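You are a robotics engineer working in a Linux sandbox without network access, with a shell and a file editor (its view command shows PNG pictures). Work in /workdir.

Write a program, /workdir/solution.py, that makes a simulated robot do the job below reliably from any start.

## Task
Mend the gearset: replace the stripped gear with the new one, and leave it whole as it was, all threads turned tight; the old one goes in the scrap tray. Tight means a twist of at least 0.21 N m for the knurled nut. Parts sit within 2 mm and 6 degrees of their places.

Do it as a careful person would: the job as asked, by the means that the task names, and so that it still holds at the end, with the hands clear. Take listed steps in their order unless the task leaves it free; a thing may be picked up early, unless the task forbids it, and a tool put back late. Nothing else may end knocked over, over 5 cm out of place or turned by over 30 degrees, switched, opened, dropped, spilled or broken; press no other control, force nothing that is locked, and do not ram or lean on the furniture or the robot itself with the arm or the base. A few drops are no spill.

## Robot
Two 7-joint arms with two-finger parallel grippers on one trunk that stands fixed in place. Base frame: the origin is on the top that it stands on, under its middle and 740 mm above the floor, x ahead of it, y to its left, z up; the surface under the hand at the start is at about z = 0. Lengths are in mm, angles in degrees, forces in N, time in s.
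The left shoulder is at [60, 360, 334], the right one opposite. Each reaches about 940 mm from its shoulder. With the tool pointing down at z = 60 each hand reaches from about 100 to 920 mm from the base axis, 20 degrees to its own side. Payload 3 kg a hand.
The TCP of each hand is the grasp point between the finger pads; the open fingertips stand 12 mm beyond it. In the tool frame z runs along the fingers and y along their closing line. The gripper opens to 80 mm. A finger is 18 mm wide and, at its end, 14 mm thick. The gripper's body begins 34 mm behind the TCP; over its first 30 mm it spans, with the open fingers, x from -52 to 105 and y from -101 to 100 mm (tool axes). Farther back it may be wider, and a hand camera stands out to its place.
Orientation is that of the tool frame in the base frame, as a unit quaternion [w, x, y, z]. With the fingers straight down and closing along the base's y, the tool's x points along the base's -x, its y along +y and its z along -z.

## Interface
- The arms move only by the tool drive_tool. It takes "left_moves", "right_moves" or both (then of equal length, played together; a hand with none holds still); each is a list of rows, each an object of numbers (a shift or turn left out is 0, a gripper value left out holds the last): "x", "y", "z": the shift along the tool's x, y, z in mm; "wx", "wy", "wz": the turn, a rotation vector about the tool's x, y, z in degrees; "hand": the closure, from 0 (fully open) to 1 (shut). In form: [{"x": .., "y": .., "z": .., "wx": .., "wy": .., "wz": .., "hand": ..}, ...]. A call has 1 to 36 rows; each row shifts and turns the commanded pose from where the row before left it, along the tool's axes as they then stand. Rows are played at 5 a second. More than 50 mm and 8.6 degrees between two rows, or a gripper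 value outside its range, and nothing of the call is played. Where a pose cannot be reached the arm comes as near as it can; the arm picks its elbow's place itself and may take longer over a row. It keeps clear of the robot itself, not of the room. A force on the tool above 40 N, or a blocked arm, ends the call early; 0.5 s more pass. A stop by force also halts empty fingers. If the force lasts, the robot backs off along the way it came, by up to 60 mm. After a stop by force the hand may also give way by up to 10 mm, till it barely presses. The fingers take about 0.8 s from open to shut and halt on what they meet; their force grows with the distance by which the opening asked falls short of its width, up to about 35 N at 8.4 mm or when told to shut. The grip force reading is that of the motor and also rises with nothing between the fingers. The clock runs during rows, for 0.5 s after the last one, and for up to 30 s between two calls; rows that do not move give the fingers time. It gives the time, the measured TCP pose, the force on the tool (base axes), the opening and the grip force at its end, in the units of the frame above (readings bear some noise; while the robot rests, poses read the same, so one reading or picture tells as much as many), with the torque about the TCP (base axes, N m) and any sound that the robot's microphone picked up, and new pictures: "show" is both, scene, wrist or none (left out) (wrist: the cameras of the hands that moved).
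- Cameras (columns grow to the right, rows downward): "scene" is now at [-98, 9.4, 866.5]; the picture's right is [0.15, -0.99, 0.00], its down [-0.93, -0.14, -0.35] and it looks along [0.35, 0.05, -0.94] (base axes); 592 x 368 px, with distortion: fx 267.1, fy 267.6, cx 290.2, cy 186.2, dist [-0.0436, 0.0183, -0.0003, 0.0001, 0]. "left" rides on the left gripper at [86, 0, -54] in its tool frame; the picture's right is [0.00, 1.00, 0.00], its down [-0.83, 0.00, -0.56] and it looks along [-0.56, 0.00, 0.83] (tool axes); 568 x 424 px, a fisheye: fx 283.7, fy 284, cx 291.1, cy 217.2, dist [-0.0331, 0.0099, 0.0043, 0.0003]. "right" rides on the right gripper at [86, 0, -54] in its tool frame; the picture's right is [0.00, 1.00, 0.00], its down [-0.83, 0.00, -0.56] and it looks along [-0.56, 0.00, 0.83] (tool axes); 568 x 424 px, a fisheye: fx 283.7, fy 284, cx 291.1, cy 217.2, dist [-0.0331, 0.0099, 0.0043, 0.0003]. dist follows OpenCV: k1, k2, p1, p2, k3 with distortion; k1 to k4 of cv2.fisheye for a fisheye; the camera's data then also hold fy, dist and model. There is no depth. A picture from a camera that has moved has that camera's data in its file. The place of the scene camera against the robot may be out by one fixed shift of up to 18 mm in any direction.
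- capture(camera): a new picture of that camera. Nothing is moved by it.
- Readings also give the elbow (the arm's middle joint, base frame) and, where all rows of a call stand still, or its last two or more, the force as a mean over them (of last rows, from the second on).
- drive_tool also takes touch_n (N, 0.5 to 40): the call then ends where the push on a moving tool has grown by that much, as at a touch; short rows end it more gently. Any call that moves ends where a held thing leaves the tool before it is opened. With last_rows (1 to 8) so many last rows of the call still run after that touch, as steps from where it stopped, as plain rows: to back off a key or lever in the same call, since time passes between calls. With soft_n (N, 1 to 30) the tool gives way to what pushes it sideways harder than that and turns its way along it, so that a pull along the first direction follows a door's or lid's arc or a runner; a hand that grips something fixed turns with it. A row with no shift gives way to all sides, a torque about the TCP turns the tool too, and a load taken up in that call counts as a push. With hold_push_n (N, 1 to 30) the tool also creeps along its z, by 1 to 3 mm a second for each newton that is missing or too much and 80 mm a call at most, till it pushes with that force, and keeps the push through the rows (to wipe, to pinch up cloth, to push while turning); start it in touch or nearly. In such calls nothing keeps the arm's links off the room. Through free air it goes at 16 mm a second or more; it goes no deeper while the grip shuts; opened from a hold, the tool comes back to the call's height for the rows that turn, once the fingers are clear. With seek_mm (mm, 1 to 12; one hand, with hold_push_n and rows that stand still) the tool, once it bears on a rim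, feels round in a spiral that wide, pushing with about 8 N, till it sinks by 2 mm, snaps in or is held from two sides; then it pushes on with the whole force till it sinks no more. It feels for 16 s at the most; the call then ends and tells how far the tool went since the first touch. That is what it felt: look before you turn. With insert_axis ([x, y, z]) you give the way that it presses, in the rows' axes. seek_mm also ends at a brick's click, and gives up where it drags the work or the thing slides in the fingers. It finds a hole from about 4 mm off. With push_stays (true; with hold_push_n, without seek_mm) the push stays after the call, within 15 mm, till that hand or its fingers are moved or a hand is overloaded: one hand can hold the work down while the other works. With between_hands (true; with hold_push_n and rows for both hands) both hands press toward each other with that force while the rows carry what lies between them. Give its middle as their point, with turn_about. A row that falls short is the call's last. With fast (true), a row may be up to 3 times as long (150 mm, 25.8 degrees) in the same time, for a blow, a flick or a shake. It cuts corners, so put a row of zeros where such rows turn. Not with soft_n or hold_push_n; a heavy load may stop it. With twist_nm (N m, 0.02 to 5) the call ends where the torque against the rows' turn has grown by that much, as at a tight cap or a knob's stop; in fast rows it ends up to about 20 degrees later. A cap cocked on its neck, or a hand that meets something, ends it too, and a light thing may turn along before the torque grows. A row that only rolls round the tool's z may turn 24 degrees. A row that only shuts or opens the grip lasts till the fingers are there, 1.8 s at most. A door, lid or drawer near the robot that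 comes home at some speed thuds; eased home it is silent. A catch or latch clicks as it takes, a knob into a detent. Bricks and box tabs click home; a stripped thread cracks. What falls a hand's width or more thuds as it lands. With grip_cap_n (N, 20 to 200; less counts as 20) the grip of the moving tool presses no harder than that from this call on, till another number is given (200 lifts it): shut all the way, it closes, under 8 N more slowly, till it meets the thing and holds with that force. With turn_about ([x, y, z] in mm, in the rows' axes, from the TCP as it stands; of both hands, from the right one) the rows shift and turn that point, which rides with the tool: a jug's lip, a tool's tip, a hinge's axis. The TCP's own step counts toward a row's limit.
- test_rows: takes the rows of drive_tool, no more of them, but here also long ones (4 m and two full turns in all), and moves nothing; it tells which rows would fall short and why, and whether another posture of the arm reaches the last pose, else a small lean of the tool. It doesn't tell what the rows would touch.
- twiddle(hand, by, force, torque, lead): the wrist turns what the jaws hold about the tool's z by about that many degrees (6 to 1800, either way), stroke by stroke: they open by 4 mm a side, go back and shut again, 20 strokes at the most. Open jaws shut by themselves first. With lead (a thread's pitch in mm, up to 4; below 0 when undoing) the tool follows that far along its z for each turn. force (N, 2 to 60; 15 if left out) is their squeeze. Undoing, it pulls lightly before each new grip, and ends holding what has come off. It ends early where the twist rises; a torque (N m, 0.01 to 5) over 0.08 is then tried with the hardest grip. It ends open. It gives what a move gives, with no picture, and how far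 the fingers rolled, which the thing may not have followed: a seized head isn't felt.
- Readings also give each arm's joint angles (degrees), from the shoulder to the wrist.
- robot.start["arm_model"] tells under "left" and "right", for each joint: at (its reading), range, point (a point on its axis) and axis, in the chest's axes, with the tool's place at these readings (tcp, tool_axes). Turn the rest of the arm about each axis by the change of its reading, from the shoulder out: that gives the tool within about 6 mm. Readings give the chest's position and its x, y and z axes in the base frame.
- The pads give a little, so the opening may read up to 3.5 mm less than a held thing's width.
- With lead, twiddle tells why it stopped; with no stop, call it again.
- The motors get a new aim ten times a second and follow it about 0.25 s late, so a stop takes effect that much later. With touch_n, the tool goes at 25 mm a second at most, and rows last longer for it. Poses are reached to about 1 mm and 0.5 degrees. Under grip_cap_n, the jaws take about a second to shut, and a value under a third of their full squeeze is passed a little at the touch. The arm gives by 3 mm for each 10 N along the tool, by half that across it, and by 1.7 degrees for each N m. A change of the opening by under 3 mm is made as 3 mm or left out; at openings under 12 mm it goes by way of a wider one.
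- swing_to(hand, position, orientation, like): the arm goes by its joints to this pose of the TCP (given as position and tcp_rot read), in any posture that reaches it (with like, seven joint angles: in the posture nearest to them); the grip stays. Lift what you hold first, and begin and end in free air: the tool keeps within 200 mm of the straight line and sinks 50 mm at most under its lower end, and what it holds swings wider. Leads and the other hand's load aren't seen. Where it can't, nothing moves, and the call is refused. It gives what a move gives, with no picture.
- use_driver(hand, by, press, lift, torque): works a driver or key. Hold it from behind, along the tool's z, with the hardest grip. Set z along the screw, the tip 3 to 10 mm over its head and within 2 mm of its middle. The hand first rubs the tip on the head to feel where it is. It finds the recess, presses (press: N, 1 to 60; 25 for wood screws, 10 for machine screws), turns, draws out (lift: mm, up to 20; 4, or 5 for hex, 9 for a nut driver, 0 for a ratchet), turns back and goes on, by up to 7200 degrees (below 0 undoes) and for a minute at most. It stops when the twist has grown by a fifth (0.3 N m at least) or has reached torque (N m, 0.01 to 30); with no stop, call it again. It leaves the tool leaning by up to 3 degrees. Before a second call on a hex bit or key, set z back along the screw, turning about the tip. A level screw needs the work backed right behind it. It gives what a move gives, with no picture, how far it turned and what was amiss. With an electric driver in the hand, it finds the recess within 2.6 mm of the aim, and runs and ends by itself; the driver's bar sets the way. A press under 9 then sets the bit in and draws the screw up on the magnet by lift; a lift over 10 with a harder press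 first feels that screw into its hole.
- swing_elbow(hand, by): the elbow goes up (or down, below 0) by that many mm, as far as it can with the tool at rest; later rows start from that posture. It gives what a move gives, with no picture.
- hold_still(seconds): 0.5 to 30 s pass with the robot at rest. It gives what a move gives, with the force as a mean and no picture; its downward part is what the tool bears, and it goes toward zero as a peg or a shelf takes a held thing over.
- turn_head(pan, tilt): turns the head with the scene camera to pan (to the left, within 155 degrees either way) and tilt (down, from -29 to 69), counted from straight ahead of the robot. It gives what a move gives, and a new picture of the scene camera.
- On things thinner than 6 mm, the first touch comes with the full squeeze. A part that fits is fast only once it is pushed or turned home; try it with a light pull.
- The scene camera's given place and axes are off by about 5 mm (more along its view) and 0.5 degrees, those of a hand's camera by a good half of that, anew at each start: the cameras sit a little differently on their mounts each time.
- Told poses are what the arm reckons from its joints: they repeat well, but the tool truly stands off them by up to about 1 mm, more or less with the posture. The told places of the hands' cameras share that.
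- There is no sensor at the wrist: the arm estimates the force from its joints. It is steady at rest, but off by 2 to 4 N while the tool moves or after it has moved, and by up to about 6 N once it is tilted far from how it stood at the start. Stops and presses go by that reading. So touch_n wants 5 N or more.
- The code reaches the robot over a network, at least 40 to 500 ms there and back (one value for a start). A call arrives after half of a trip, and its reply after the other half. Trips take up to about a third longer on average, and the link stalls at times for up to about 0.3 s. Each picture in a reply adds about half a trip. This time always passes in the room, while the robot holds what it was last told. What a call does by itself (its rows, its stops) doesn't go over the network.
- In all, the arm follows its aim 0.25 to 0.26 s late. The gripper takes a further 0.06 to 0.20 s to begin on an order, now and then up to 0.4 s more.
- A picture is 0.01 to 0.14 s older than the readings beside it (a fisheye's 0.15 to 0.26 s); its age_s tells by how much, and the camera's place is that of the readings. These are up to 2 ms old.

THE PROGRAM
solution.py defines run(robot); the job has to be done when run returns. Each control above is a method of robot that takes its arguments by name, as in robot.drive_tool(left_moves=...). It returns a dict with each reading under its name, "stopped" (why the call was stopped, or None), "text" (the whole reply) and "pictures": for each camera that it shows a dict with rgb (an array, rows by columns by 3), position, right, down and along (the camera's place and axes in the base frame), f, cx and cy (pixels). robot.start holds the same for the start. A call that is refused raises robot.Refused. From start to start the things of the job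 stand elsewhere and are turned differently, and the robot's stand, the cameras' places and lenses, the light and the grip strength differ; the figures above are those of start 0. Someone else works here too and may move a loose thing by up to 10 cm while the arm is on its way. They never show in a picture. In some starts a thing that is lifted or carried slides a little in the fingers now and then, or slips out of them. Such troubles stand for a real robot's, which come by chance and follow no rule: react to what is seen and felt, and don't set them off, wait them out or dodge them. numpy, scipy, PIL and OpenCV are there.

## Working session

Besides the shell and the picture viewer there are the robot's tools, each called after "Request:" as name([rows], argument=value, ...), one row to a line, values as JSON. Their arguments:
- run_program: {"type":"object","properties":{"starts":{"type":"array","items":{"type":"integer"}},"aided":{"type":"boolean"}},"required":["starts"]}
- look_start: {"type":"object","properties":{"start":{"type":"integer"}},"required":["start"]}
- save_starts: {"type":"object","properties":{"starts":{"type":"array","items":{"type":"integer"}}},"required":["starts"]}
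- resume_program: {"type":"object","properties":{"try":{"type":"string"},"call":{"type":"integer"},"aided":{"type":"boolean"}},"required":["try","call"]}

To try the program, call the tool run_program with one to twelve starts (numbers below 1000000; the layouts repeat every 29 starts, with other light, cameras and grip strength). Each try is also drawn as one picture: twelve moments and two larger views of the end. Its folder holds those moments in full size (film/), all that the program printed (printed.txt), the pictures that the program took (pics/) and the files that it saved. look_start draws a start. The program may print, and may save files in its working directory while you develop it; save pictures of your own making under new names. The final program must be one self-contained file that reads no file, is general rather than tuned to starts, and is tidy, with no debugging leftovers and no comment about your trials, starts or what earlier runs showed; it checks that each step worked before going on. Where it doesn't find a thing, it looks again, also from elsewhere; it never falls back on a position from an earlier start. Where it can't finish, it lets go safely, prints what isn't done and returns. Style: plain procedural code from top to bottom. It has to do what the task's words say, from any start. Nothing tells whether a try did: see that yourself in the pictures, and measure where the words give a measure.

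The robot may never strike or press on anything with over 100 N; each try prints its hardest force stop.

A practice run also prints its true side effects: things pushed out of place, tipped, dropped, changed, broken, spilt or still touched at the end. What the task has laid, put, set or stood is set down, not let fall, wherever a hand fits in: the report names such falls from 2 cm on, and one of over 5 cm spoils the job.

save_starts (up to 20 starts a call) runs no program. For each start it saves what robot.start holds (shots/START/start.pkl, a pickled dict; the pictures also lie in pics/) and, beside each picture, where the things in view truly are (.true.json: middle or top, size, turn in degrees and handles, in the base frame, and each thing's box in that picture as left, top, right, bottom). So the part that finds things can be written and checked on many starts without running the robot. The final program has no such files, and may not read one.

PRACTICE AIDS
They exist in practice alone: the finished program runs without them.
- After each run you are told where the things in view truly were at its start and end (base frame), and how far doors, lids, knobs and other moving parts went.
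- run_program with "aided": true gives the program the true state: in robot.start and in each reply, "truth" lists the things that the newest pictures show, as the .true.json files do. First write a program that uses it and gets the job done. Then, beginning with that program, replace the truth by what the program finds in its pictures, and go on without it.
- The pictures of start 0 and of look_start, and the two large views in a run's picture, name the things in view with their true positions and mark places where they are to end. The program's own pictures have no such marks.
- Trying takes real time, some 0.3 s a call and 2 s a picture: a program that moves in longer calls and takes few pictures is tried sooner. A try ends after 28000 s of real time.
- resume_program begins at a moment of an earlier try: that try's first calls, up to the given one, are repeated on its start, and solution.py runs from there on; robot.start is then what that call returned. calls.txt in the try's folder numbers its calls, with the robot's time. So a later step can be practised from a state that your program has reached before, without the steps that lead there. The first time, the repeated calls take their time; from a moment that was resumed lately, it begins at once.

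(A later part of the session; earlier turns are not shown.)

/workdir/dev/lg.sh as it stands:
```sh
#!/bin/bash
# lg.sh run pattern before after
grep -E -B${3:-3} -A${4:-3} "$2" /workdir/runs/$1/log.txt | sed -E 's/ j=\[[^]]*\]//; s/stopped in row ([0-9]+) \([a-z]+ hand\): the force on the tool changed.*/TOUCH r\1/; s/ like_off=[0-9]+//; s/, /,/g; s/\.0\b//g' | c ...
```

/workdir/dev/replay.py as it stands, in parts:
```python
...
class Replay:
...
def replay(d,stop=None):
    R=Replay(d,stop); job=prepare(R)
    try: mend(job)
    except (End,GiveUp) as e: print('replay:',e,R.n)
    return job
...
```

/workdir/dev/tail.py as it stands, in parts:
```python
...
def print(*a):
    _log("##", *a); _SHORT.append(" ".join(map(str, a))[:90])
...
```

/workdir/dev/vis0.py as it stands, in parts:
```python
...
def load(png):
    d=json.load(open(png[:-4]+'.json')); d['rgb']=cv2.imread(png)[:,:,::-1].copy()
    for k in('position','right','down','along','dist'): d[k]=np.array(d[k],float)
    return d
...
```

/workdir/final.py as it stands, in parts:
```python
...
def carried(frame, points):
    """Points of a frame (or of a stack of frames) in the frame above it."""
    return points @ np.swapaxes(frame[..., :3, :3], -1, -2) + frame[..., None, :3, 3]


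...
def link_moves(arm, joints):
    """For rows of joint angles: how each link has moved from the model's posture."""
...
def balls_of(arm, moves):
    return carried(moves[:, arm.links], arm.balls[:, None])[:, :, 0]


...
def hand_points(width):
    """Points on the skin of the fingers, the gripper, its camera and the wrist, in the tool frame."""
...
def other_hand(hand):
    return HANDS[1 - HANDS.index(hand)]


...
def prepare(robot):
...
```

Request:
run_program(starts=[19,0,3,7], aided=true)

```text
start 19: the program ran to its end; ended at 628 s after 296 calls; force stops 0; side effects: none; picture: runs/014_start19/film.png
truly, at the start (base frame, mm): new gear middle [365.0, -45.0, 7.0], turned -161.0 degrees; planet gear middle [263.0, -71.0, 72.0], turned -90.0 degrees; planet gear middle [263.0, -9.0, 72.0], turned -90.0 degrees; retainer plate middle [236.0, -40.0, 87.0], turned -90.0 degrees; knurled nut middle [245.0, -40.0, 117.0], turned -90.0 degrees; stripped gear middle [209.0, -40.0, 72.0], turned -90.0 degrees; scrap top [283.0, 183.0, 4.0], turned -110.0 degrees; lid middle [690.0, 320.0, 153.0], turned -90.0 degrees; lubricant can middle [690.0, 320.0, 81.0], turned -90.0 degrees; gear leaflet middle [538.0, 59.0, 133.0], turned -89.0 degrees
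truly, at the end (base frame, mm): new gear middle [209.0, -40.0, 72.0], turned -135.0 degrees; planet gear middle [263.0, -71.0, 72.0], turned -90.0 degrees; planet gear middle [263.0, -9.0, 72.0], turned -90.0 degrees; retainer plate middle [236.0, -40.0, 87.0], turned -90.0 degrees; spacer sleeve middle [245.0, -40.0, 103.0], turned -90.0 degrees; knurled nut middle [245.0, -40.0, 117.0], turned -112.0 degrees; stripped gear middle [290.0, 178.0, 11.0], turned -135.0 degrees; scrap top [283.0, 183.0, 4.0], turned -110.0 degrees; lid middle [690.0, 320.0, 153.0], turned -90.0 degrees; lubricant can middle [690.0, 320.0, 81.0], turned -90.0 degrees; yellow parts bin middle [620.0, -510.0, 63.0], turned -87.0 degrees; enamel mug middle [235.0, -410.0, 40.0], turned -177.0 degrees; gear leaflet middle [538.0, 59.0, 133.0], turned -89.0 degrees
insert new gear -0.8 | insert retainer -1.2 | insert sleeve -0.8 | insert nut -0.1 | loose False | twiddle the twist at the wrist rose to the torque asked for | The gearset is mended. cpu 55

start 0: the program ran to its end; ended at 313 s after 206 calls; force stops 0; side effects: gs plate is still touched; picture: runs/014_start0/film.png
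truly, at the start (base frame, mm): new gear middle [113.0, -166.0, 7.0], turned -23.0 degrees; planet gear middle [263.0, 29.0, 72.0], turned -90.0 degrees; planet gear middle [263.0, 91.0, 72.0], turned -90.0 degrees; retainer plate middle [236.0, 60.0, 87.0], turned -90.0 degrees; spacer sleeve middle [245.0, 60.0, 103.0], turned -90.0 degrees; knurled nut middle [245.0, 60.0, 117.0], turned -90.0 degrees; stripped gear middle [209.0, 60.0, 72.0], turned -90.0 degrees; scrap top [267.0, 249.0, 4.0], turned -62.0 degrees; lid middle [690.0, 420.0, 153.0], turned -90.0 degrees; gear leaflet middle [560.0, 32.0, 133.0], turned -98.0 degrees; lubricant can middle [690.0, 420.0, 81.0], turned -90.0 degrees; scrap tray middle [267.0, 249.0, 14.0], turned -62.0 degrees; yellow parts bin middle [620.0, -410.0, 63.0], turned -87.0 degrees
truly, at the end (base frame, mm): new gear middle [113.0, -166.0, 7.0], turned -23.0 degrees; planet gear middle [263.0, 29.0, 72.0], turned -90.0 degrees; planet gear middle [263.0, 91.0, 72.0], turned -90.0 degrees; retainer plate middle [120.0, 181.0, 370.0], turned 0.0 degrees; spacer sleeve middle [361.0, 171.0, 8.0], turned -91.0 degrees; knurled nut middle [340.0, -70.0, 7.0], turned -143.0 degrees; stripped gear middle [209.0, 60.0, 72.0], turned -90.0 degrees; scrap top [267.0, 249.0, 4.0], turned -62.0 degrees; lid middle [690.0, 420.0, 153.0], turned -90.0 degrees; lubricant can middle [690.0, 420.0, 81.0], turned -90.0 degrees; scrap tray middle [267.0, 249.0, 14.0], turned -62.0 degrees
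Not done: there is no free place on the bench cpu 43

start 3: the program ran to its end; ended at 699 s after 302 calls; force stops 0; side effects: none; picture: runs/014_start3/film.png
truly, at the start (base frame, mm): new gear middle [312.0, -197.0, 7.0], turned 161.0 degrees; planet gear middle [263.0, -71.0, 72.0], turned -90.0 degrees; planet gear middle [263.0, -9.0, 72.0], turned -90.0 degrees; retainer plate middle [236.0, -40.0, 87.0], turned -90.0 degrees; spacer sleeve middle [245.0, -40.0, 103.0], turned -90.0 degrees; knurled nut middle [245.0, -40.0, 117.0], turned -90.0 degrees; stripped gear middle [209.0, -40.0, 72.0], turned -90.0 degrees; scrap top [186.0, 132.0, 4.0], turned -91.0 degrees; gear leaflet middle [565.0, -33.0, 133.0], turned -73.0 degrees; lid middle [690.0, 320.0, 153.0], turned -90.0 degrees; yellow parts bin middle [620.0, -510.0, 63.0], turned -87.0 degrees; lubricant can middle [690.0, 320.0, 81.0], turned -90.0 degrees; enamel mug middle [235.0, -410.0, 40.0], turned -177.0 degrees
truly, at the end (base frame, mm): new gear middle [209.0, -40.0, 72.0], turned -150.0 degrees; planet gear middle [263.0, -71.0, 72.0], turned -90.0 degrees; planet gear middle [263.0, -9.0, 72.0], turned -90.0 degrees; retainer plate middle [236.0, -40.0, 87.0], turned -90.0 degrees; spacer sleeve middle [245.0, -40.0, 103.0], turned -106.0 degrees; knurled nut middle [245.0, -40.0, 117.0], turned -94.0 degrees; stripped gear middle [187.0, 131.0, 11.0], turned -120.0 degrees; scrap top [186.0, 132.0, 4.0], turned -91.0 degrees; lid middle [690.0, 320.0, 153.0], turned -90.0 degrees; lubricant can middle [690.0, 320.0, 81.0], turned -90.0 degrees; yellow parts bin middle [620.0, -510.0, 63.0], turned -87.0 degrees; enamel mug middle [235.0,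 -410.0, 40.0], turned -177.0 degrees
insert new gear -0.9 | insert retainer -1.2 | insert sleeve -0.6 | insert nut 0.0 | loose False | twiddle the twist at the wrist rose to the torque asked for | The gearset is mended. cpu 59

start 7: the program ran to its end; ended at 647 s after 298 calls; force stops 0; side effects: none; picture: runs/014_start7/film.png
truly, at the start (base frame, mm): new gear middle [326.0, -153.0, 7.0], turned -55.0 degrees; planet gear middle [263.0, -71.0, 72.0], turned -90.0 degrees; planet gear middle [263.0, -9.0, 72.0], turned -90.0 degrees; retainer plate middle [236.0, -40.0, 87.0], turned -90.0 degrees; spacer sleeve middle [245.0, -40.0, 103.0], turned -90.0 degrees; knurled nut middle [245.0, -40.0, 117.0], turned -90.0 degrees; stripped gear middle [209.0, -40.0, 72.0], turned -90.0 degrees; scrap top [275.0, 179.0, 4.0], turned -91.0 degrees; lid middle [690.0, 320.0, 153.0], turned -90.0 degrees; lubricant can middle [690.0, 320.0, 81.0], turned -90.0 degrees; gear leaflet middle [546.0, 16.0, 133.0], turned -105.0 degrees; yellow parts bin middle [620.0, -510.0, 63.0], turned -87.0 degrees; enamel mug middle [235.0, -410.0, 40.0], turned -177.0 degrees
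truly, at the end (base frame, mm): new gear middle [209.0, -40.0, 72.0], turned -30.0 degrees; planet gear middle [263.0, -71.0, 72.0], turned -90.0 degrees; planet gear middle [263.0, -9.0, 72.0], turned -90.0 degrees; retainer plate middle [236.0, -40.0, 87.0], turned -90.0 degrees; spacer sleeve middle [245.0, -40.0, 103.0], turned -61.0 degrees; knurled nut middle [245.0, -40.0, 117.0], turned -79.0 degrees; stripped gear middle [284.0, 178.0, 11.0], turned -105.0 degrees; scrap top [276.0, 179.0, 4.0], turned -91.0 degrees; lid middle [690.0, 320.0, 153.0], turned -90.0 degrees; lubricant can middle [690.0, 320.0, 81.0], turned -90.0 degrees; yellow parts bin middle [620.0, -510.0, 63.0], turned -87.0 degrees; enamel mug middle [235.0, -410.0, 40.0], turned -177.0 degrees
insert new gear -1.6 | insert retainer -1.2 | insert sleeve -0.7 | insert nut 0.0 | loose False | twiddle the twist at the wrist rose to the torque asked for | The gearset is mended. cpu 57
```

View /workdir/runs/014_start19/film.png

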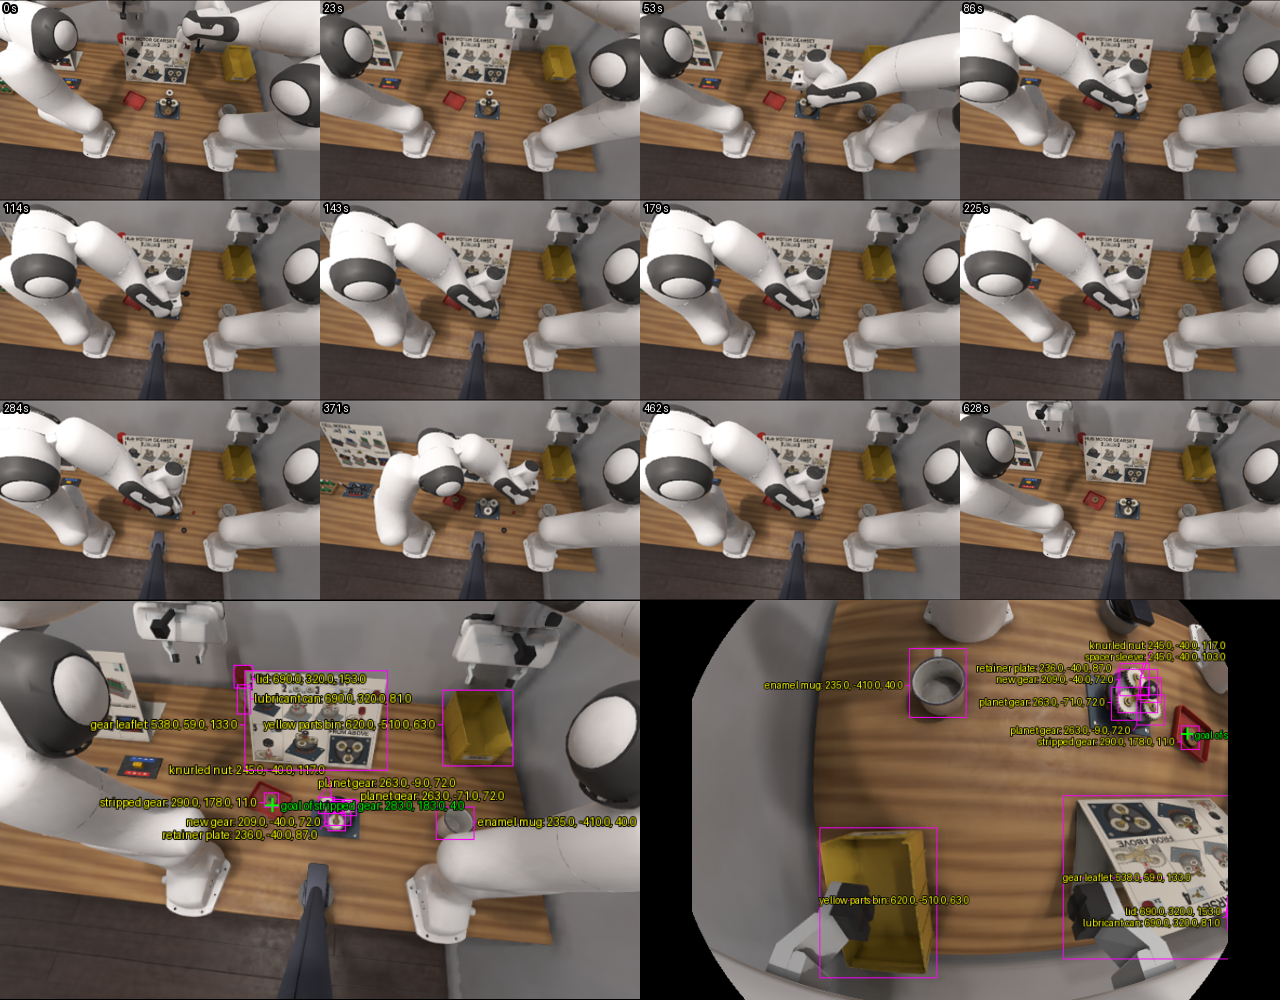

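```bash
cd /workdir && dev/lg.sh 014_start19 "measure_hold" 0 0 260; dev/lg.sh 014_start19 "insert nut" 8 40 260; tail -12 runs/014_start0/log.txt | cut -c1-250; ls runs/014_start19; cat runs/014_start19/printed.txt
```

```text
   > measure_hold new gear m=0.33 [-0.6,0.2,14] axis [-0.1,-0.4] world [208,-40.5,140.8] yaw 30.3 tilt 0.8 true ([208,-40,149],-135,0)
--
   > measure_hold retainer m=0.43 [0,0,18.4] axis [1.1,-0.4] world [244.2,-40.1,140] yaw 3.3 tilt 1.2 true ([236,-41,149],-85,0)
--
   > measure_hold sleeve m=0.56 [-0.9,0.1,13.3] axis [-1,0.1] world [244.4,-40.4,142.2] yaw -15.2 tilt 1.3 true ([245,-41,151],-89,0)
--
   > measure_hold nut m=0.55 [-1.6,0.2,13.7] axis [0.4,-0.1] world [243.7,-39,140.8] yaw 14.6 tilt 0.7 true ([244,-40,148],-92,0)
261 swing l t=444 p=[118.9,-148.9,155] w=32.5 F=[-0,1,-0] in=[-1,1,6]/0  
262 swing l t=446 p=[244.7,-40.4,154.5] w=32.5 F=[2,2,1] in=[-1,0,7]/0  
264 drive l t=447 p=[244.7,-40.4,154.5] w=32.5 F=[2,3,1] in=[-1,0,7]/0 {'show': 'wrist'} 
   > measure_hold nut m=0.55 [-1.6,0.2,13.7] axis [0.4,-0.1] world [243.7,-39,140.8] yaw 14.6 tilt 0.7 true ([244,-40,148],-92,0)
   > register [245,-39.9,-0.5] yaw -0.2 tilt 0 m=0.60
265 drive l t=448 p=[246.1,-41.1,155.6] w=32.5 F=[1,3,1] in=[-1,1,7]/0  
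266 drive l t=450 p=[246.1,-41.2,143.5] w=32.5 F=[1,4,2] in=[-1,1,6]/0 {'touch_n': 10} 
267 drive l t=451 p=[246.1,-40.3,134.2] w=32.5 F=[1,3,3] in=[-1,1,6]/0 {'touch_n': 8} 
## insert nut -0.1
268 drive l t=453 p=[246.1,-40.2,134.1] w=44.3 F=[2,1,1]  
269 drive l t=455 p=[246,-41.4,133.2] w=44.3 F=[1,2,2]  
270 drive l t=456 p=[245.4,-40.4,132.7] w=44.3 F=[0,2,2]  
271 drive l t=457 p=[245.8,-40.2,132.7] w=32.5 F=[3,2,2]  
272 drive l t=462 p=[245.4,-39.6,132] w=32.5 F=[1,0,-0]  
273 drive l t=464 p=[245.6,-39.6,132.8] w=44.6 F=[-0,1,-0]  
274 drive l t=467 p=[245.2,-39.8,132.9] w=44.6 F=[1,1,2]  
275 drive l t=468 p=[245.3,-39.7,132.9] w=44.6 F=[1,1,2]  
276 drive l t=469 p=[245.6,-39.6,132.9] w=32.5 F=[1,2,2]  
277 drive l t=473 p=[245.7,-40.1,132] w=32.5 F=[6,-1,2]  
278 drive l t=475 p=[245.7,-40.1,132] w=43.4 F=[2,-1,2]  
279 drive l t=477 p=[245.5,-39.5,133] w=43.4 F=[0,-0,2]  
280 drive l t=478 p=[245.6,-39.5,132.9] w=43.4 F=[0,-1,2]  
281 drive l t=480 p=[245.5,-39.5,132.8] w=32.5 F=[-0,-1,2]  
282 drive l t=484 p=[245.9,-40.1,132] w=32.5 F=[4,-0,1]  
283 drive l t=485 p=[244.6,-40.3,132.9] w=44.3 F=[1,-0,1]  
284 drive l t=488 p=[245.2,-39.4,133] w=44.3 F=[0,2,0]  
285 drive l t=489 p=[245.2,-39.4,133] w=44.3 F=[0,2,0]  
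286 drive l t=490 p=[245.3,-39.4,133] w=32.2 F=[1,2,0]  
287 drive l t=494 p=[246.1,-40.2,132.1] w=32.2 F=[4,-0,1]  
288 drive l t=496 p=[246.1,-40.2,132.1] w=32.2 F=[6,-4,-10]  
289 drive l t=497 p=[246.1,-40.2,132.1] w=32.2 F=[4,-0,1]  
## loose False
290 twidd l t=562 p=[245.6,-39.8,127.8] w=50.5 F=[-0,1,1] {'by': 1800,'lead': 1.75,'force': 30,'torque': 0.35} 
291 drive l t=562 p=[245.7,-40.1,127.8] w=50.5 F=[-0,1,1]  
292 twidd l t=621 p=[245.7,-39.9,125.3] w=49.9 F=[0,3,2] {'by': 1800,'lead': 1.75,'force': 30,'torque': 0.35} the twist at the wrist rose to the torque asked for
## twiddle the twist at the wrist rose to the torque asked for
293 drive l t=622 p=[245.8,-39.9,125.3] w=49.9 F=[1,3,2]  
294 drive l t=623 p=[245.4,-39.7,158] w=49.9 F=[1,3,-0]  
295 drive l t=624 p=[245.4,-39.7,157.8] w=49.9 F=[1,3,-0] {'show': 'wrist'} 
   > register [245.9,-40.6,-0.2] yaw -0.2 tilt 0.1 m=0.41
   > best_fit nut m=0.56 [245.8,-40.5,110.3] yaw -0.2 tilt 0.4 true ([245,-40,117],-112,0)
296 swing l t=628 p=[470.2,360.1,400.2] w=49.9 F=[4,-1,1]  
## The gearset is mended.
196 swing r t=304 p=[243.3, 61.2, 367.0] w=27.4 F=[0.0, 1.0, -2.0] j=[61, -16, 4, 131, 1, 65, -115] like_off=0 in=[-8.0, 0.0, 9.0]/0  
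197 swing_to REFUSED it found no way there; nothing moved
198 swing r t=305 p=[244.2, 60.7, 379.8] w=27.4 F=[0.0, -0.0, -3.0] j=[61, -17, 4, 130, 1, 67, -115] like_off=0 in=[-8.0, -0.0, 9.0]/0  
199 swing r t=307 p=[119.7, 189.8, 379.3] w=27.4 F=[-0.0, 0.0, -2.0] j=[32, -1, 50, 112, 1, 68, -97] like_off=4 in=[-9.0, -0.0, 9.0]/0  
200 swing_to REFUSED it found no way there; nothing moved
201 swing r t=310 p=[120.1, 190.0, 379.2] w=27.4 F=[-1.0, -1.0, 0.0] j=[34, -1, 48, 112, 1, 68, -186] like_off=6 in=[-9.0, -0.0, 9.0]/0  
202 swing_to REFUSED it found no way there; nothing moved
203 swing r t=311 p=[120.2, 190.1, 378.6] w=27.4 F=[-0.0, -1.0, 1.0] j=[34, -1, 48, 112, 1, 68, -187] like_off=6 in=[-9.0, -0.0, 10.0]/0  
204 swing_to REFUSED it found no way there; nothing moved
205 swing r t=312 p=[120.1, 190.0, 379.7] w=27.4 F=[-1.0, -0.0, 0.0] j=[34, -1, 48, 112, 1, 68, -187] like_off=6 in=[-9.0, 1.0, 10.0]/0  
206 swing_to REFUSED it found no way there; nothing moved
## Not done: there is no free place on the bench
calls.txt
film
film.png
log.txt
pics
printed.txt
rec.pkl
solution.py
insert new gear -0.8 | insert retainer -1.2 | insert sleeve -0.8 | insert nut -0.1 | loose False | twiddle the twist at the wrist rose to the torque asked for | The gearset is mended. cpu 55
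```

```bash
cd /workdir && grep -n "rank\|REFUSED\|test_rows" runs/014_start0/log.txt | tail -30 | cut -c1-200; grep -c REFUSED runs/01[134]_*/log.txt; sed -n '/^18[0-9] /,$p' runs/014_start0/log.txt | head -22 | cut -c1-170; python - <<'E'
import pickle
rec=pickle.load(open('/workdir/runs/014_start0/rec.pkl','rb'))
import numpy as np
for i,(n,k,r) in enumerate(rec['calls'],1):
    if isinstance(r,tuple): print(i,np.round(k['position']),np.round(k['like']))
rec=pickle.load(open('/workdir/runs/014_start19/rec.pkl','rb'))
for i in (290,292): print(rec['calls'][i-1][2]['text'][:900])
E
```

```text
149:135 swing_to REFUSED it found no way there; nothing moved
151:137 swing_to REFUSED it found no way there; nothing moved
154:140 swing_to REFUSED it found no way there; nothing moved
163:   > rank right 48->128 cost 2 at [244.0, 60.0, 108.0] j=[66.0, 3.0, -0.0, 145.0, -0.0, 32.0, -114.0]
164:   > rank left 48->126 cost 56 at [244.0, 60.0, 108.0] j=[58.0, -13.0, 0.0, 165.0, 0.0, 28.0, -16.0]
176:   > rank right 14400->613 cost 37 at [120.0, 170.0, 14.0] j=[84.0, 24.0, 0.0, 130.0, 0.0, 26.0, -96.0]
178:160 swing_to REFUSED it found no way there; nothing moved
180:162 swing_to REFUSED it found no way there; nothing moved
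181:163 swing_to REFUSED it found no way there; nothing moved
189:   > rank right 48->79 cost 3 at [244.0, 60.0, 97.0] j=[66.0, 3.0, -0.0, 145.0, -0.0, 32.0, -114.0]
190:   > rank left 48->77 cost 58 at [244.0, 60.0, 97.0] j=[58.0, -14.0, 0.0, 165.0, 0.0, 29.0, -1.0]
202:   > rank right 14400->257 cost 46 at [120.0, 190.0, 17.0] j=[84.0, 26.0, 0.0, 126.0, 0.0, 28.0, -96.0]
203:180 swing_to REFUSED it found no way there; nothing moved
205:182 swing_to REFUSED it found no way there; nothing moved
206:183 swing_to REFUSED it found no way there; nothing moved
207:184 swing_to REFUSED it found no way there; nothing moved
209:186 swing_to REFUSED it found no way there; nothing moved
210:187 swing_to REFUSED it found no way there; nothing moved
211:188 swing_to REFUSED it found no way there; nothing moved
212:189 swing_to REFUSED it found no way there; nothing moved
214:191 swing_to REFUSED it found no way there; nothing moved
215:192 swing_to REFUSED it found no way there; nothing moved
216:193 swing_to REFUSED it found no way there; nothing moved
217:194 swing_to REFUSED it found no way there; nothing moved
218:195 swing_to REFUSED it found no way there; nothing moved
220:197 swing_to REFUSED it found no way there; nothing moved
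223:200 swing_to REFUSED it found no way there; nothing moved
225:202 swing_to REFUSED it found no way there; nothing moved
227:204 swing_to REFUSED it found no way there; nothing moved
229:206 swing_to REFUSED it found no way there; nothing moved
runs/011_start0/log.txt:0
runs/011_start19/log.txt:0
runs/013_start0/log.txt:12
runs/013_start19/log.txt:0
runs/013_start3/log.txt:0
runs/013_start7/log.txt:0
runs/014_start0/log.txt:24
runs/014_start19/log.txt:0
runs/014_start3/log.txt:0
runs/014_start7/log.txt:0
180 swing_to REFUSED it found no way there; nothing moved
181 swing r t=297 p=[243.6, 60.2, 197.3] w=27.4 F=[-1.0, -0.0, -2.0] j=[62, -2, 3, 144, 1, 38, -115] like_off=0 in=[-9.0, 0.0, 9.0]/0  
182 swing_to REFUSED it found no way there; nothing moved
183 swing_to REFUSED it found no way there; nothing moved
184 swing_to REFUSED it found no way there; nothing moved
185 swing r t=299 p=[244.0, 60.8, 237.7] w=27.4 F=[-1.0, -0.0, -2.0] j=[62, -7, 3, 142, 1, 44, -115] like_off=0 in=[-9.0, -0.0, 10.0]/0  
186 swing_to REFUSED it found no way there; nothing moved
187 swing_to REFUSED it found no way there; nothing moved
188 swing_to REFUSED it found no way there; nothing moved
189 swing_to REFUSED it found no way there; nothing moved
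190 swing r t=301 p=[243.6, 60.8, 277.3] w=27.4 F=[0.0, 0.0, -1.0] j=[62, -11, 4, 139, 1, 51, -115] like_off=0 in=[-9.0, -0.0, 9.0]/0  
191 swing_to REFUSED it found no way there; nothing moved
192 swing_to REFUSED it found no way there; nothing moved
193 swing_to REFUSED it found no way there; nothing moved
194 swing_to REFUSED it found no way there; nothing moved
195 swing_to REFUSED it found no way there; nothing moved
196 swing r t=304 p=[243.3, 61.2, 367.0] w=27.4 F=[0.0, 1.0, -2.0] j=[61, -16, 4, 131, 1, 65, -115] like_off=0 in=[-8.0, 0.0, 9.0]/0  
197 swing_to REFUSED it found no way there; nothing moved
198 swing r t=305 p=[244.2, 60.7, 379.8] w=27.4 F=[0.0, -0.0, -3.0] j=[61, -17, 4, 130, 1, 67, -115] like_off=0 in=[-8.0, -0.0, 9.0]/0  
199 swing r t=307 p=[119.7, 189.8, 379.3] w=27.4 F=[-0.0, 0.0, -2.0] j=[32, -1, 50, 112, 1, 68, -97] like_off=4 in=[-9.0, -0.0, 9.0]/0  
200 swing_to REFUSED it found no way there; nothing moved
201 swing r t=310 p=[120.1, 190.0, 379.2] w=27.4 F=[-1.0, -1.0, 0.0] j=[34, -1, 48, 112, 1, 68, -186] like_off=6 in=[-9.0, -0.0, 9.0]/0  
135 [120. 170.  73.] [  84.   24.    0.  130.    0.   26. -186.]
137 [120. 170.  73.] [  84.   24.    0.  130.    0.   26. -186.]
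140 [120. 170.  73.] [  84.   24.    0.  130.    0.   26. -186.]
160 [120. 170.  74.] [ 84.  24.   0. 130.   0.  26. -96.]
162 [120. 170.  74.] [ 84.  24.   0. 130.   0.  26. -96.]
163 [120. 170. 193.] [ 80.   9.   3. 130.  -1.  41. -96.]
180 [120. 190. 157.] [ 84.  16.   0. 127.   0.  38. -96.]
182 [120. 190. 197.] [ 84.  11.  -0. 126.   0.  43. -96.]
183 [120. 190.  77.] [ 84.  26.   0. 126.   0.  28. -66.]
184 [120. 190. 198.] [ 84.  11.   0. 126.   0.  43. -66.]
186 [120. 190. 238.] [ 84.   7.  -0. 124.   0.  49. -66.]
187 [120. 190.  77.] [  84.   26.    0.  126.    0.   28. -186.]
188 [120. 190.  77.] [ 84.  26.   0. 126.   0.  28. -36.]
189 [120. 190. 238.] [ 84.   7.   0. 124.   0.  49. -36.]
191 [120. 190. 278.] [ 84.   4.   0. 122.   0.  54. -36.]
192 [120. 190.  77.] [ 84.  26.   0. 126.   0.  28.  -6.]
193 [120. 190. 277.] [ 84.   4.   0. 122.   0.  54.  -6.]
194 [120. 190.  77.] [ 84.  26.   0. 126.   0.  28.  84.]
195 [120. 190.  77.] [ 49.  31.  33. 125. -31.  33. -75.]
197 [120. 190. 367.] [ 30.  -1.  54. 114.   1.  67. -97.]
200 [120. 190.  77.] [ 49.  31.  33. 125. -31.  33. -75.]
202 [120. 190.  77.] [  49.   31.   33.  125.  -31.   33. -165.]
204 [120. 190.  77.] [  49.   31.   33.  125.  -31.   33. -165.]
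206 [120. 190.  77.] [  49.   31.   33.  125.  -31.   33. -165.]
time_s: 561.8
left_position: [245.6, -39.8, 127.8]
left_tcp_rot: [0.006, 0.766, -0.643, 0.004]
left_contact_force: [-0.4, 0.8, 1.2]
left_mean force: [-0.35, 0.8, 1.22]
left_moment: [0.13, 0.15, 0.2]
left_gripper_width: 50.5
left_grasp_force: 0.0
left_joint angles: [20.2, 6.4, 43.3, 149.2, -8.9, 25.6, -188.8]
left_elbow: [129.8, 274.1, 641.2]
right_position: [470.6, -360.2, 399.8]
right_tcp_rot: [-0.258, 0.0, 0.966, -0.001]
right_contact_force: [2.2, -1.0, -0.8]
right_mean force: [2.24, -1.03, -0.77]
right_moment: [-0.06, 0.27, -0.14]
right_gripper_width: 80.0
right_grasp_force: 0.0
right_joint angles: [0.6, -6.5, -0.6, 113.7, -0.2, 102.7, 0.2]
right_elbow: [106.0, -359.9, 657.0]
chest position: [0.1, -0.0, 333.9]
chest axes: [[1.0, 0.0, 0.0], [0.0, 1.0, 0.0], [0.0, 0.0, 1.0]]
head pan, tilt: [5.7, 65.3]
fingers rolled: 920.0
strokes: 6
time_s: 621.2
left_position: [245.7, -39.9, 125.3]
left_tcp_rot: [-0.003, 0.752, 0.659, 0.004]
left_contact_force: [0.5, 2.8, 1.9]
left_mean force: [0.49, 2.87, 1.91]
left_moment: [-0.21, 0.12, 0.11]
left_gripper_width: 49.9
left_grasp_force: 0.0
left_joint angles: [32.5, 6.3, 31.5, 148.4, -7.9, 27.0, -26.5]
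left_elbow: [125.1, 268.1, 640.1]
right_position: [470.6, -360.2, 399.8]
right_tcp_rot: [-0.258, 0.0, 0.966, -0.001]
right_contact_force: [2.2, -1.0, -0.9]
right_mean force: [2.17, -0.93, -0.86]
right_moment: [-0.05, 0.26, -0.14]
right_gripper_width: 80.0
right_grasp_force: 0.0
right_joint angles: [0.6, -6.5, -0.6, 113.7, -0.2, 102.7, 0.2]
right_elbow: [106.0, -359.9, 657.0]
chest position: [0.1, -0.0, 333.9]
chest axes: [[1.0, 0.0, 0.0], [0.0, 1.0, 0.0], [0.0, 0.0, 1.0]]
head pan, tilt: [5.7, 65.3]
fingers rolled: 544.0
strokes: 6
stopped: the twist at the wrist rose to the torque a
```

```bash
cd /workdir && cat > dev/t2.py <<'E'
exec(open('/workdir/dev/replay.py').read())
import sys
for d in sys.argv[1:]:
    R=Replay(d); job=prepare(R); now=R.start; rows=[]
    for i,(n,k,r) in enumerate(R.calls,1):
        if n=='swing_to':
            h=k['hand']; o=other_hand(h); j=np.array(k['like']) if isinstance(r,tuple) else np.array(r[h+'_joint angles'])
            mv=link_moves(job.arms[h],j[None]); b=balls_of(job.arms[h],mv)[0]; ob=balls_of(job.arms[o],link_moves(job.arms[o],np.array([now[o+'_joint angles']])))[0]
            skin=carried(mv[0,6]@job.arms[h].tool,hand_points(40))
            sh=job.arms[o].point[0]
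            D=np.linalg.norm(b[5:,None]-ob[None],axis=2); S=np.linalg.norm(skin[:,None]-ob[None],axis=2)
            rows.append((isinstance(r,tuple),i,np.round(k['position']),round(D.min()),np.unravel_index(D.argmin(),D.shape),round(S.min()),round(np.linalg.norm(b[3:,:2]-(0,0),axis=1).min()), round(np.linalg.norm(b[5:]-sh,axis=1).min()), round(np.linalg.norm((skin-sh)[:,:2],axis=1).min())))
        if not isinstance(r,tuple) and 'left_position' in r: now=r
    print(d)
    seen=set()
    for r in rows:
        key=(r[0],tuple(r[2]//10),r[3]//5)
        if (r[0] or r[3]<215 or r[6]<140) and key not in seen: seen.add(key); print('REF' if r[0] else 'ok ',r[1],r[2],r[3],[int(v) for v in r[4]],*r[5:])
E
python dev/t2.py 014_start0 013_start0 011_start0 014_start3 014_start19
```

```text
014_start0
ok  134 [120. 170. 157.] 140 [5, 0] 97 105 200 90
REF 135 [120. 170.  73.] 144 [4, 0] 142 100 202 90
ok  138 [120. 169. 196.] 141 [5, 0] 84 107 201 90
ok  139 [120. 170. 196.] 141 [5, 0] 84 107 201 91
REF 163 [120. 170. 193.] 141 [5, 0] 49 107 201 98
REF 180 [120. 190. 157.] 122 [5, 0] 43 99 181 80
REF 182 [120. 190. 197.] 123 [5, 0] 41 100 182 80
REF 183 [120. 190.  77.] 125 [4, 0] 129 99 183 114
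REF 186 [120. 190. 238.] 137 [5, 0] 70 101 191 114
REF 191 [120. 190. 278.] 160 [5, 0] 69 103 208 125
REF 193 [120. 190. 277.] 159 [5, 0] 69 103 208 125
REF 197 [120. 190. 367.] 138 [4, 3] 80 105 264 80
ok  199 [120. 190. 380.] 133 [4, 3] 90 104 273 80
ok  201 [120. 190. 379.] 132 [4, 3] 97 105 273 74
013_start0
ok  134 [120. 170. 157.] 141 [5, 0] 98 106 200 91
REF 135 [120. 170.  74.] 143 [4, 0] 142 100 202 90
ok  138 [121. 170. 197.] 142 [5, 0] 85 108 201 91
REF 182 [120. 169. 237.] 153 [5, 0] 56 110 210 91
REF 183 [120. 169. 357.] 160 [4, 3] 90 115 271 91
REF 184 [120. 169. 380.] 151 [4, 3] 109 115 287 91
ok  186 [120. 169. 357.] 160 [4, 3] 91 116 271 92
REF 187 [120. 170. 357.] 160 [4, 3] 110 115 271 144
ok  188 [121. 169. 380.] 151 [4, 3] 109 117 287 93
REF 189 [120. 170. 380.] 150 [4, 3] 126 115 286 144
ok  190 [122. 168. 419.] 143 [4, 3] 103 116 318 93
ok  191 [120. 170. 419.] 142 [4, 3] 128 115 316 144
ok  192 [120. 170.  77.] 143 [4, 0] 138 102 202 144
ok  208 [264. 249.  87.] 191 [3, 0] 189 142 234 178
ok  211 [262. 231.  87.] 203 [3, 0] 189 151 241 185
ok  214 [260. 230.  74.] 204 [3, 0] 175 145 241 184
011_start0
014_start3
ok  134 [ 120. -150.  156.] 160 [5, 1] 117 101 219 163
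ok  135 [ 120. -150.   73.] 164 [4, 1] 157 101 221 163
ok  143 [ 119. -150.  154.] 161 [5, 1] 118 100 219 163
ok  152 [ 220. -210.   73.] 190 [4, 1] 141 143 221 140
014_start19
ok  134 [ 120. -150.  156.] 158 [5, 1] 114 101 219 163
ok  135 [ 120. -150.   73.] 161 [4, 1] 155 101 221 163
ok  152 [ 240. -210.   73.] 203 [4, 1] 149 148 237 130
ok  261 [ 119. -149.  155.] 159 [5, 1] 103 100 220 123
```

```bash
cd /workdir && cat dev/lib.py; for s in 3 7; do dev/lg.sh 014_start$s "measure_hold nut|best_fit nut" 0 0 260 | tail -3; done; cat > dev/e20.py <<'E'

import numpy as np
def run(robot):
    h="left"
    def go(rows,**k):
        r=robot.drive_tool(left_moves=rows,**k); return r
    def tn(r):
        return [(t["centre"],t["yaw"]) for t in r.get("truth") or [] if t["name"]=="knurled nut"]
    r=go([{"x":0}]); print(r["left_position"],r["left_moment"],tn(r))
    z=r["left_position"][2]
    r=go([{"z":(z-124.5)/4}]*4)
    r=go([{"hand":1},{"x":0},{"x":0}]); print(r["left_position"],r["left_gripper_width"],r["left_moment"],tn(r))
    out=[]
    for i in range(24):
        r=go([{"wz":1 if i<10 else 3},{"x":0},{"x":0}])
        out.append(f"{r['left_joint angles'][6]:.0f}:{r['left_moment'][2]:.2f}/{tn(r)[0][1] if tn(r) else None}"+(" "+str(r.get('sound')) if r.get('sound') else ""))
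    print(" ".join(out))
    print(r["text"][-200:])
    r=go([{"hand":0.4},{"x":0},{"x":0}]); print(r["left_moment"],tn(r))
E
cp dev/e20.py solution.py
```

```text
import numpy as np, cv2, pickle
from scipy.spatial.transform import Rotation as Rot

def rot_of(q):
    return Rot.from_quat([q[1],q[2],q[3],q[0]]).as_matrix()
def quat_of(R):
    x,y,z,w=Rot.from_matrix(R).as_quat(); return [float(w),float(x),float(y),float(z)]
def down(yaw, tilt=0):
    R0=np.diag([-1.,1,-1])
    return Rot.from_euler('z',yaw,degrees=True).as_matrix()@R0@Rot.from_euler('y',tilt,degrees=True).as_matrix()
class S: last=None
def pose(h):
    return np.array(S.last[h+'_position'],float), rot_of(S.last[h+'_tcp_rot'])
def rows_to(p0,R0,p1,R1,step=45,astep=8):
    rv=Rot.from_matrix(R0.T@R1).as_rotvec()
    n=int(max(1,np.ceil(np.linalg.norm(p1-p0)/step),np.ceil(np.degrees(np.linalg.norm(rv))/astep)))
    rows=[]
    for i in range(n):
        Ri=R0@Rot.from_rotvec(rv*i/n).as_matrix()
        d=Ri.T@(p1-p0)/n; w=np.degrees(rv)/n
        rows.append(dict(x=float(d[0]),y=float(d[1]),z=float(d[2]),wx=float(w[0]),wy=float(w[1]),wz=float(w[2])))
    return rows
def brief(r,h):
    return f"t={r['time_s']} p={r[h+'_position']} q={r[h+'_tcp_rot']} F={r[h+'_contact_force']} M={r[h+'_moment']} w={r[h+'_gripper_width']} g={r[h+'_grasp_force']} j={r[h+'_joint angles']} stop={r['stopped']}"
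def drive(robot,h,rows,**k):
    for i in range(0,len(rows),36):
        S.last=robot.drive_tool(**{h+'_moves':rows[i:i+36]},**k)
    print('  ',brief(S.last,h))
    return S.last
def go(robot,h,p,R=None,step=45,astep=8,hand=None,**k):
    p0,R0=pose(h)
    rows=rows_to(p0,R0,np.array(p,float),R0 if R is None else R,step,astep)
    if hand is not None: rows[0]['hand']=hand
    return drive(robot,h,rows,**k)
def truth(r,name):
    t=r['truth']
    if isinstance(t,dict): t=t.get('things',t)
    return [x for x in t if x['name']==name]

# ---- commanded-pose tracking
CMD={}
def sync(h): CMD[h]=pose(h)
def mv(robot,h,p=None,R=None,step=45,astep=8,hand=None,still=0,**k):
    if h not in CMD: sync(h)
    p0,R0=CMD[h]
    p=p0 if p is None else np.array(p,float); R=R0 if R is None else R
    rows=rows_to(p0,R0,p,R,step,astep)
    if hand is not None: rows[0]['hand']=hand
    rows+= [dict(x=0.)]*still
    r=drive(robot,h,rows,**k)
    CMD[h]=(p,R)
    if r['stopped'] or np.linalg.norm(pose(h)[0]-p)>4: sync(h); print('   resync',r['text'].split('\n')[0:1])
    return r
def grip(robot,h,w,**k):
    return drive(robot,h,[dict(hand=float(np.clip(1-w/80,0,1)))],**k)
def extra(r):
    keep=[l for l in r['text'].split('\n') if not l.startswith(('left_','right_','chest','head pan','time_s'))]
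    print('   TEXT',keep)
SHOTS=[]
def snap(robot,h,tag=''):
    r=robot.capture(camera=h); SHOTS.append(dict(tag=tag,h=h,pic=r['pictures'][h],pose=(S.last[h+'_position'],S.last[h+'_tcp_rot']),truth=r.get('truth')))
    if 'truth' in r:
        print('   TRUTH',tag,[(t['name'],t['centre'],t['yaw'],t['tilt']) for t in r['truth'] if t['name'] in('knurled nut','spacer sleeve','retainer plate','stripped gear','new gear','planet gear')])
    return r

def mv2(robot,tl,tr,still=1,**k):
    rows={}
    for h,(p,R) in(('left',tl),('right',tr)):
        if h not in CMD: sync(h)
    n=max(len(rows_to(*CMD[h],np.array(t[0],float),t[1])) for h,t in(('left',tl),('right',tr)))
    for h,(p,R) in(('left',tl),('right',tr)):
        p0,R0=CMD[h]; p=np.array(p,float); rv=Rot.from_matrix(R0.T@R).as_rotvec(); rr=[]
        for i in range(n):
            d=(R0@Rot.from_rotvec(rv*i/n).as_matrix()).T@(p-p0)/n; w=np.degrees(rv)/n
            rr.append(dict(x=d[0],y=d[1],z=d[2],wx=w[0],wy=w[1],wz=w[2]))
        rows[h+'_moves']=rr+[dict(x=0.)]*still; CMD[h]=(p,R)
    S.last=r=robot.drive_tool(**rows,**k)
    for h in('left','right'): print('  ',brief(r,h))
    for h,pic in r['pictures'].items():
        SHOTS.append(dict(tag='survey',h=h,pic=pic,pose=(r[h+'_position'],r[h+'_tcp_rot']) if h!='scene' else None,truth=r.get('truth'),joints=r.get(h+'_joint angles')))
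    return r
   > measure_hold nut m=0.53 [-0.8,0,18.2] axis [1.3,-0.1] world [245,-39.1,136.6] yaw 29.2 tilt 1.3 true ([245,-40,144],-76,0)
--
   > best_fit nut m=0.55 [244.9,-39.9,110.5] yaw -0.4 tilt 0.4 true ([245,-40,117],-94,0)
   > measure_hold nut m=0.56 [-0.6,0.2,13.3] axis [0.3,0.2] world [244.8,-41,141.2] yaw 14.9 tilt 0.4 true ([245,-40,148],-61,0)
--
   > best_fit nut m=0.56 [244.9,-40.3,110.4] yaw -0.2 tilt 0.5 true ([245,-40,117],-79,0)
```

Request:
resume_program(try="014_start19", call=295, aided=true)

```text
start 19: the program ran to its end; ended at 658 s after 28 calls; force stops 0; side effects: none; picture: runs/015_start19/film.png
truly, at the start (base frame, mm): new gear middle [365.0, -45.0, 7.0], turned -161.0 degrees; planet gear middle [263.0, -71.0, 72.0], turned -90.0 degrees; planet gear middle [263.0, -9.0, 72.0], turned -90.0 degrees; retainer plate middle [236.0, -40.0, 87.0], turned -90.0 degrees; knurled nut middle [245.0, -40.0, 117.0], turned -90.0 degrees; stripped gear middle [209.0, -40.0, 72.0], turned -90.0 degrees; scrap top [283.0, 183.0, 4.0], turned -110.0 degrees; lid middle [690.0, 320.0, 153.0], turned -90.0 degrees; lubricant can middle [690.0, 320.0, 81.0], turned -90.0 degrees; gear leaflet middle [538.0, 59.0, 133.0], turned -89.0 degrees
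truly, at the end (base frame, mm): new gear middle [209.0, -40.0, 72.0], turned -135.0 degrees; planet gear middle [263.0, -71.0, 72.0], turned -90.0 degrees; planet gear middle [263.0, -9.0, 72.0], turned -90.0 degrees; retainer plate middle [236.0, -40.0, 87.0], turned -91.0 degrees; spacer sleeve middle [245.0, -40.0, 103.0], turned -92.0 degrees; knurled nut middle [245.0, -40.0, 117.0], turned -120.0 degrees; stripped gear middle [290.0, 178.0, 11.0], turned -135.0 degrees; scrap top [283.0, 183.0, 4.0], turned -110.0 degrees; scrap tray middle [283.0, 183.0, 14.0], turned -110.0 degrees; gear leaflet middle [538.0, 59.0, 133.0], turned -89.0 degrees; enamel mug middle [235.0, -410.0, 40.0], turned -177.0 degrees; yellow parts bin middle [620.0, -510.0, 63.0], turned -87.0 degrees
[245.4, -39.6, 157.8] [-0.21, 0.29, 0.11] [([245.0, -40.0, 117.0], -112.0)]
[245.6, -39.7, 125.0] 31.6 [-0.09, 0.03, 0.13] [([245.0, -40.0, 117.0], -112.0)]
-27:0.56/-112.0 -28:0.46/-113.0 -29:0.70/-113.0 -30:0.58/-114.0 -31:0.62/-115.0 -32:0.76/-115.0 -33:0.70/-116.0 -34:0.74/-116.0 -35:0.84/-117.0 -36:0.71/-117.0 -39:0.71/-118.0 -42:0.65/-118.0 -45:0.59/-118.0 -48:0.43/-118.0 -51:0.39/-119.0 -53:0.38/-119.0 -57:0.19/-119.0 -60:0.17/-119.0 -62:0.47/-119.0 -65:0.70/-119.0 -68:0.61/-120.0 -71:0.46/-120.0 -74:0.47/-120.0 -77:0.44/-120.0
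0, 657.2]
left joints allow a turn about the tool's z of: [170.0, -200.0]
chest position: [0.1, -0.0, 333.9]
chest axes: [[1.0, 0.0, 0.0], [0.0, 1.0, 0.0], [0.0, 0.0, 1.0]]
head pan, tilt: [5.7, 65.3]
[-0.04, 0.24, 0.02] [([245.0, -40.0, 117.0], -120.0)]
```

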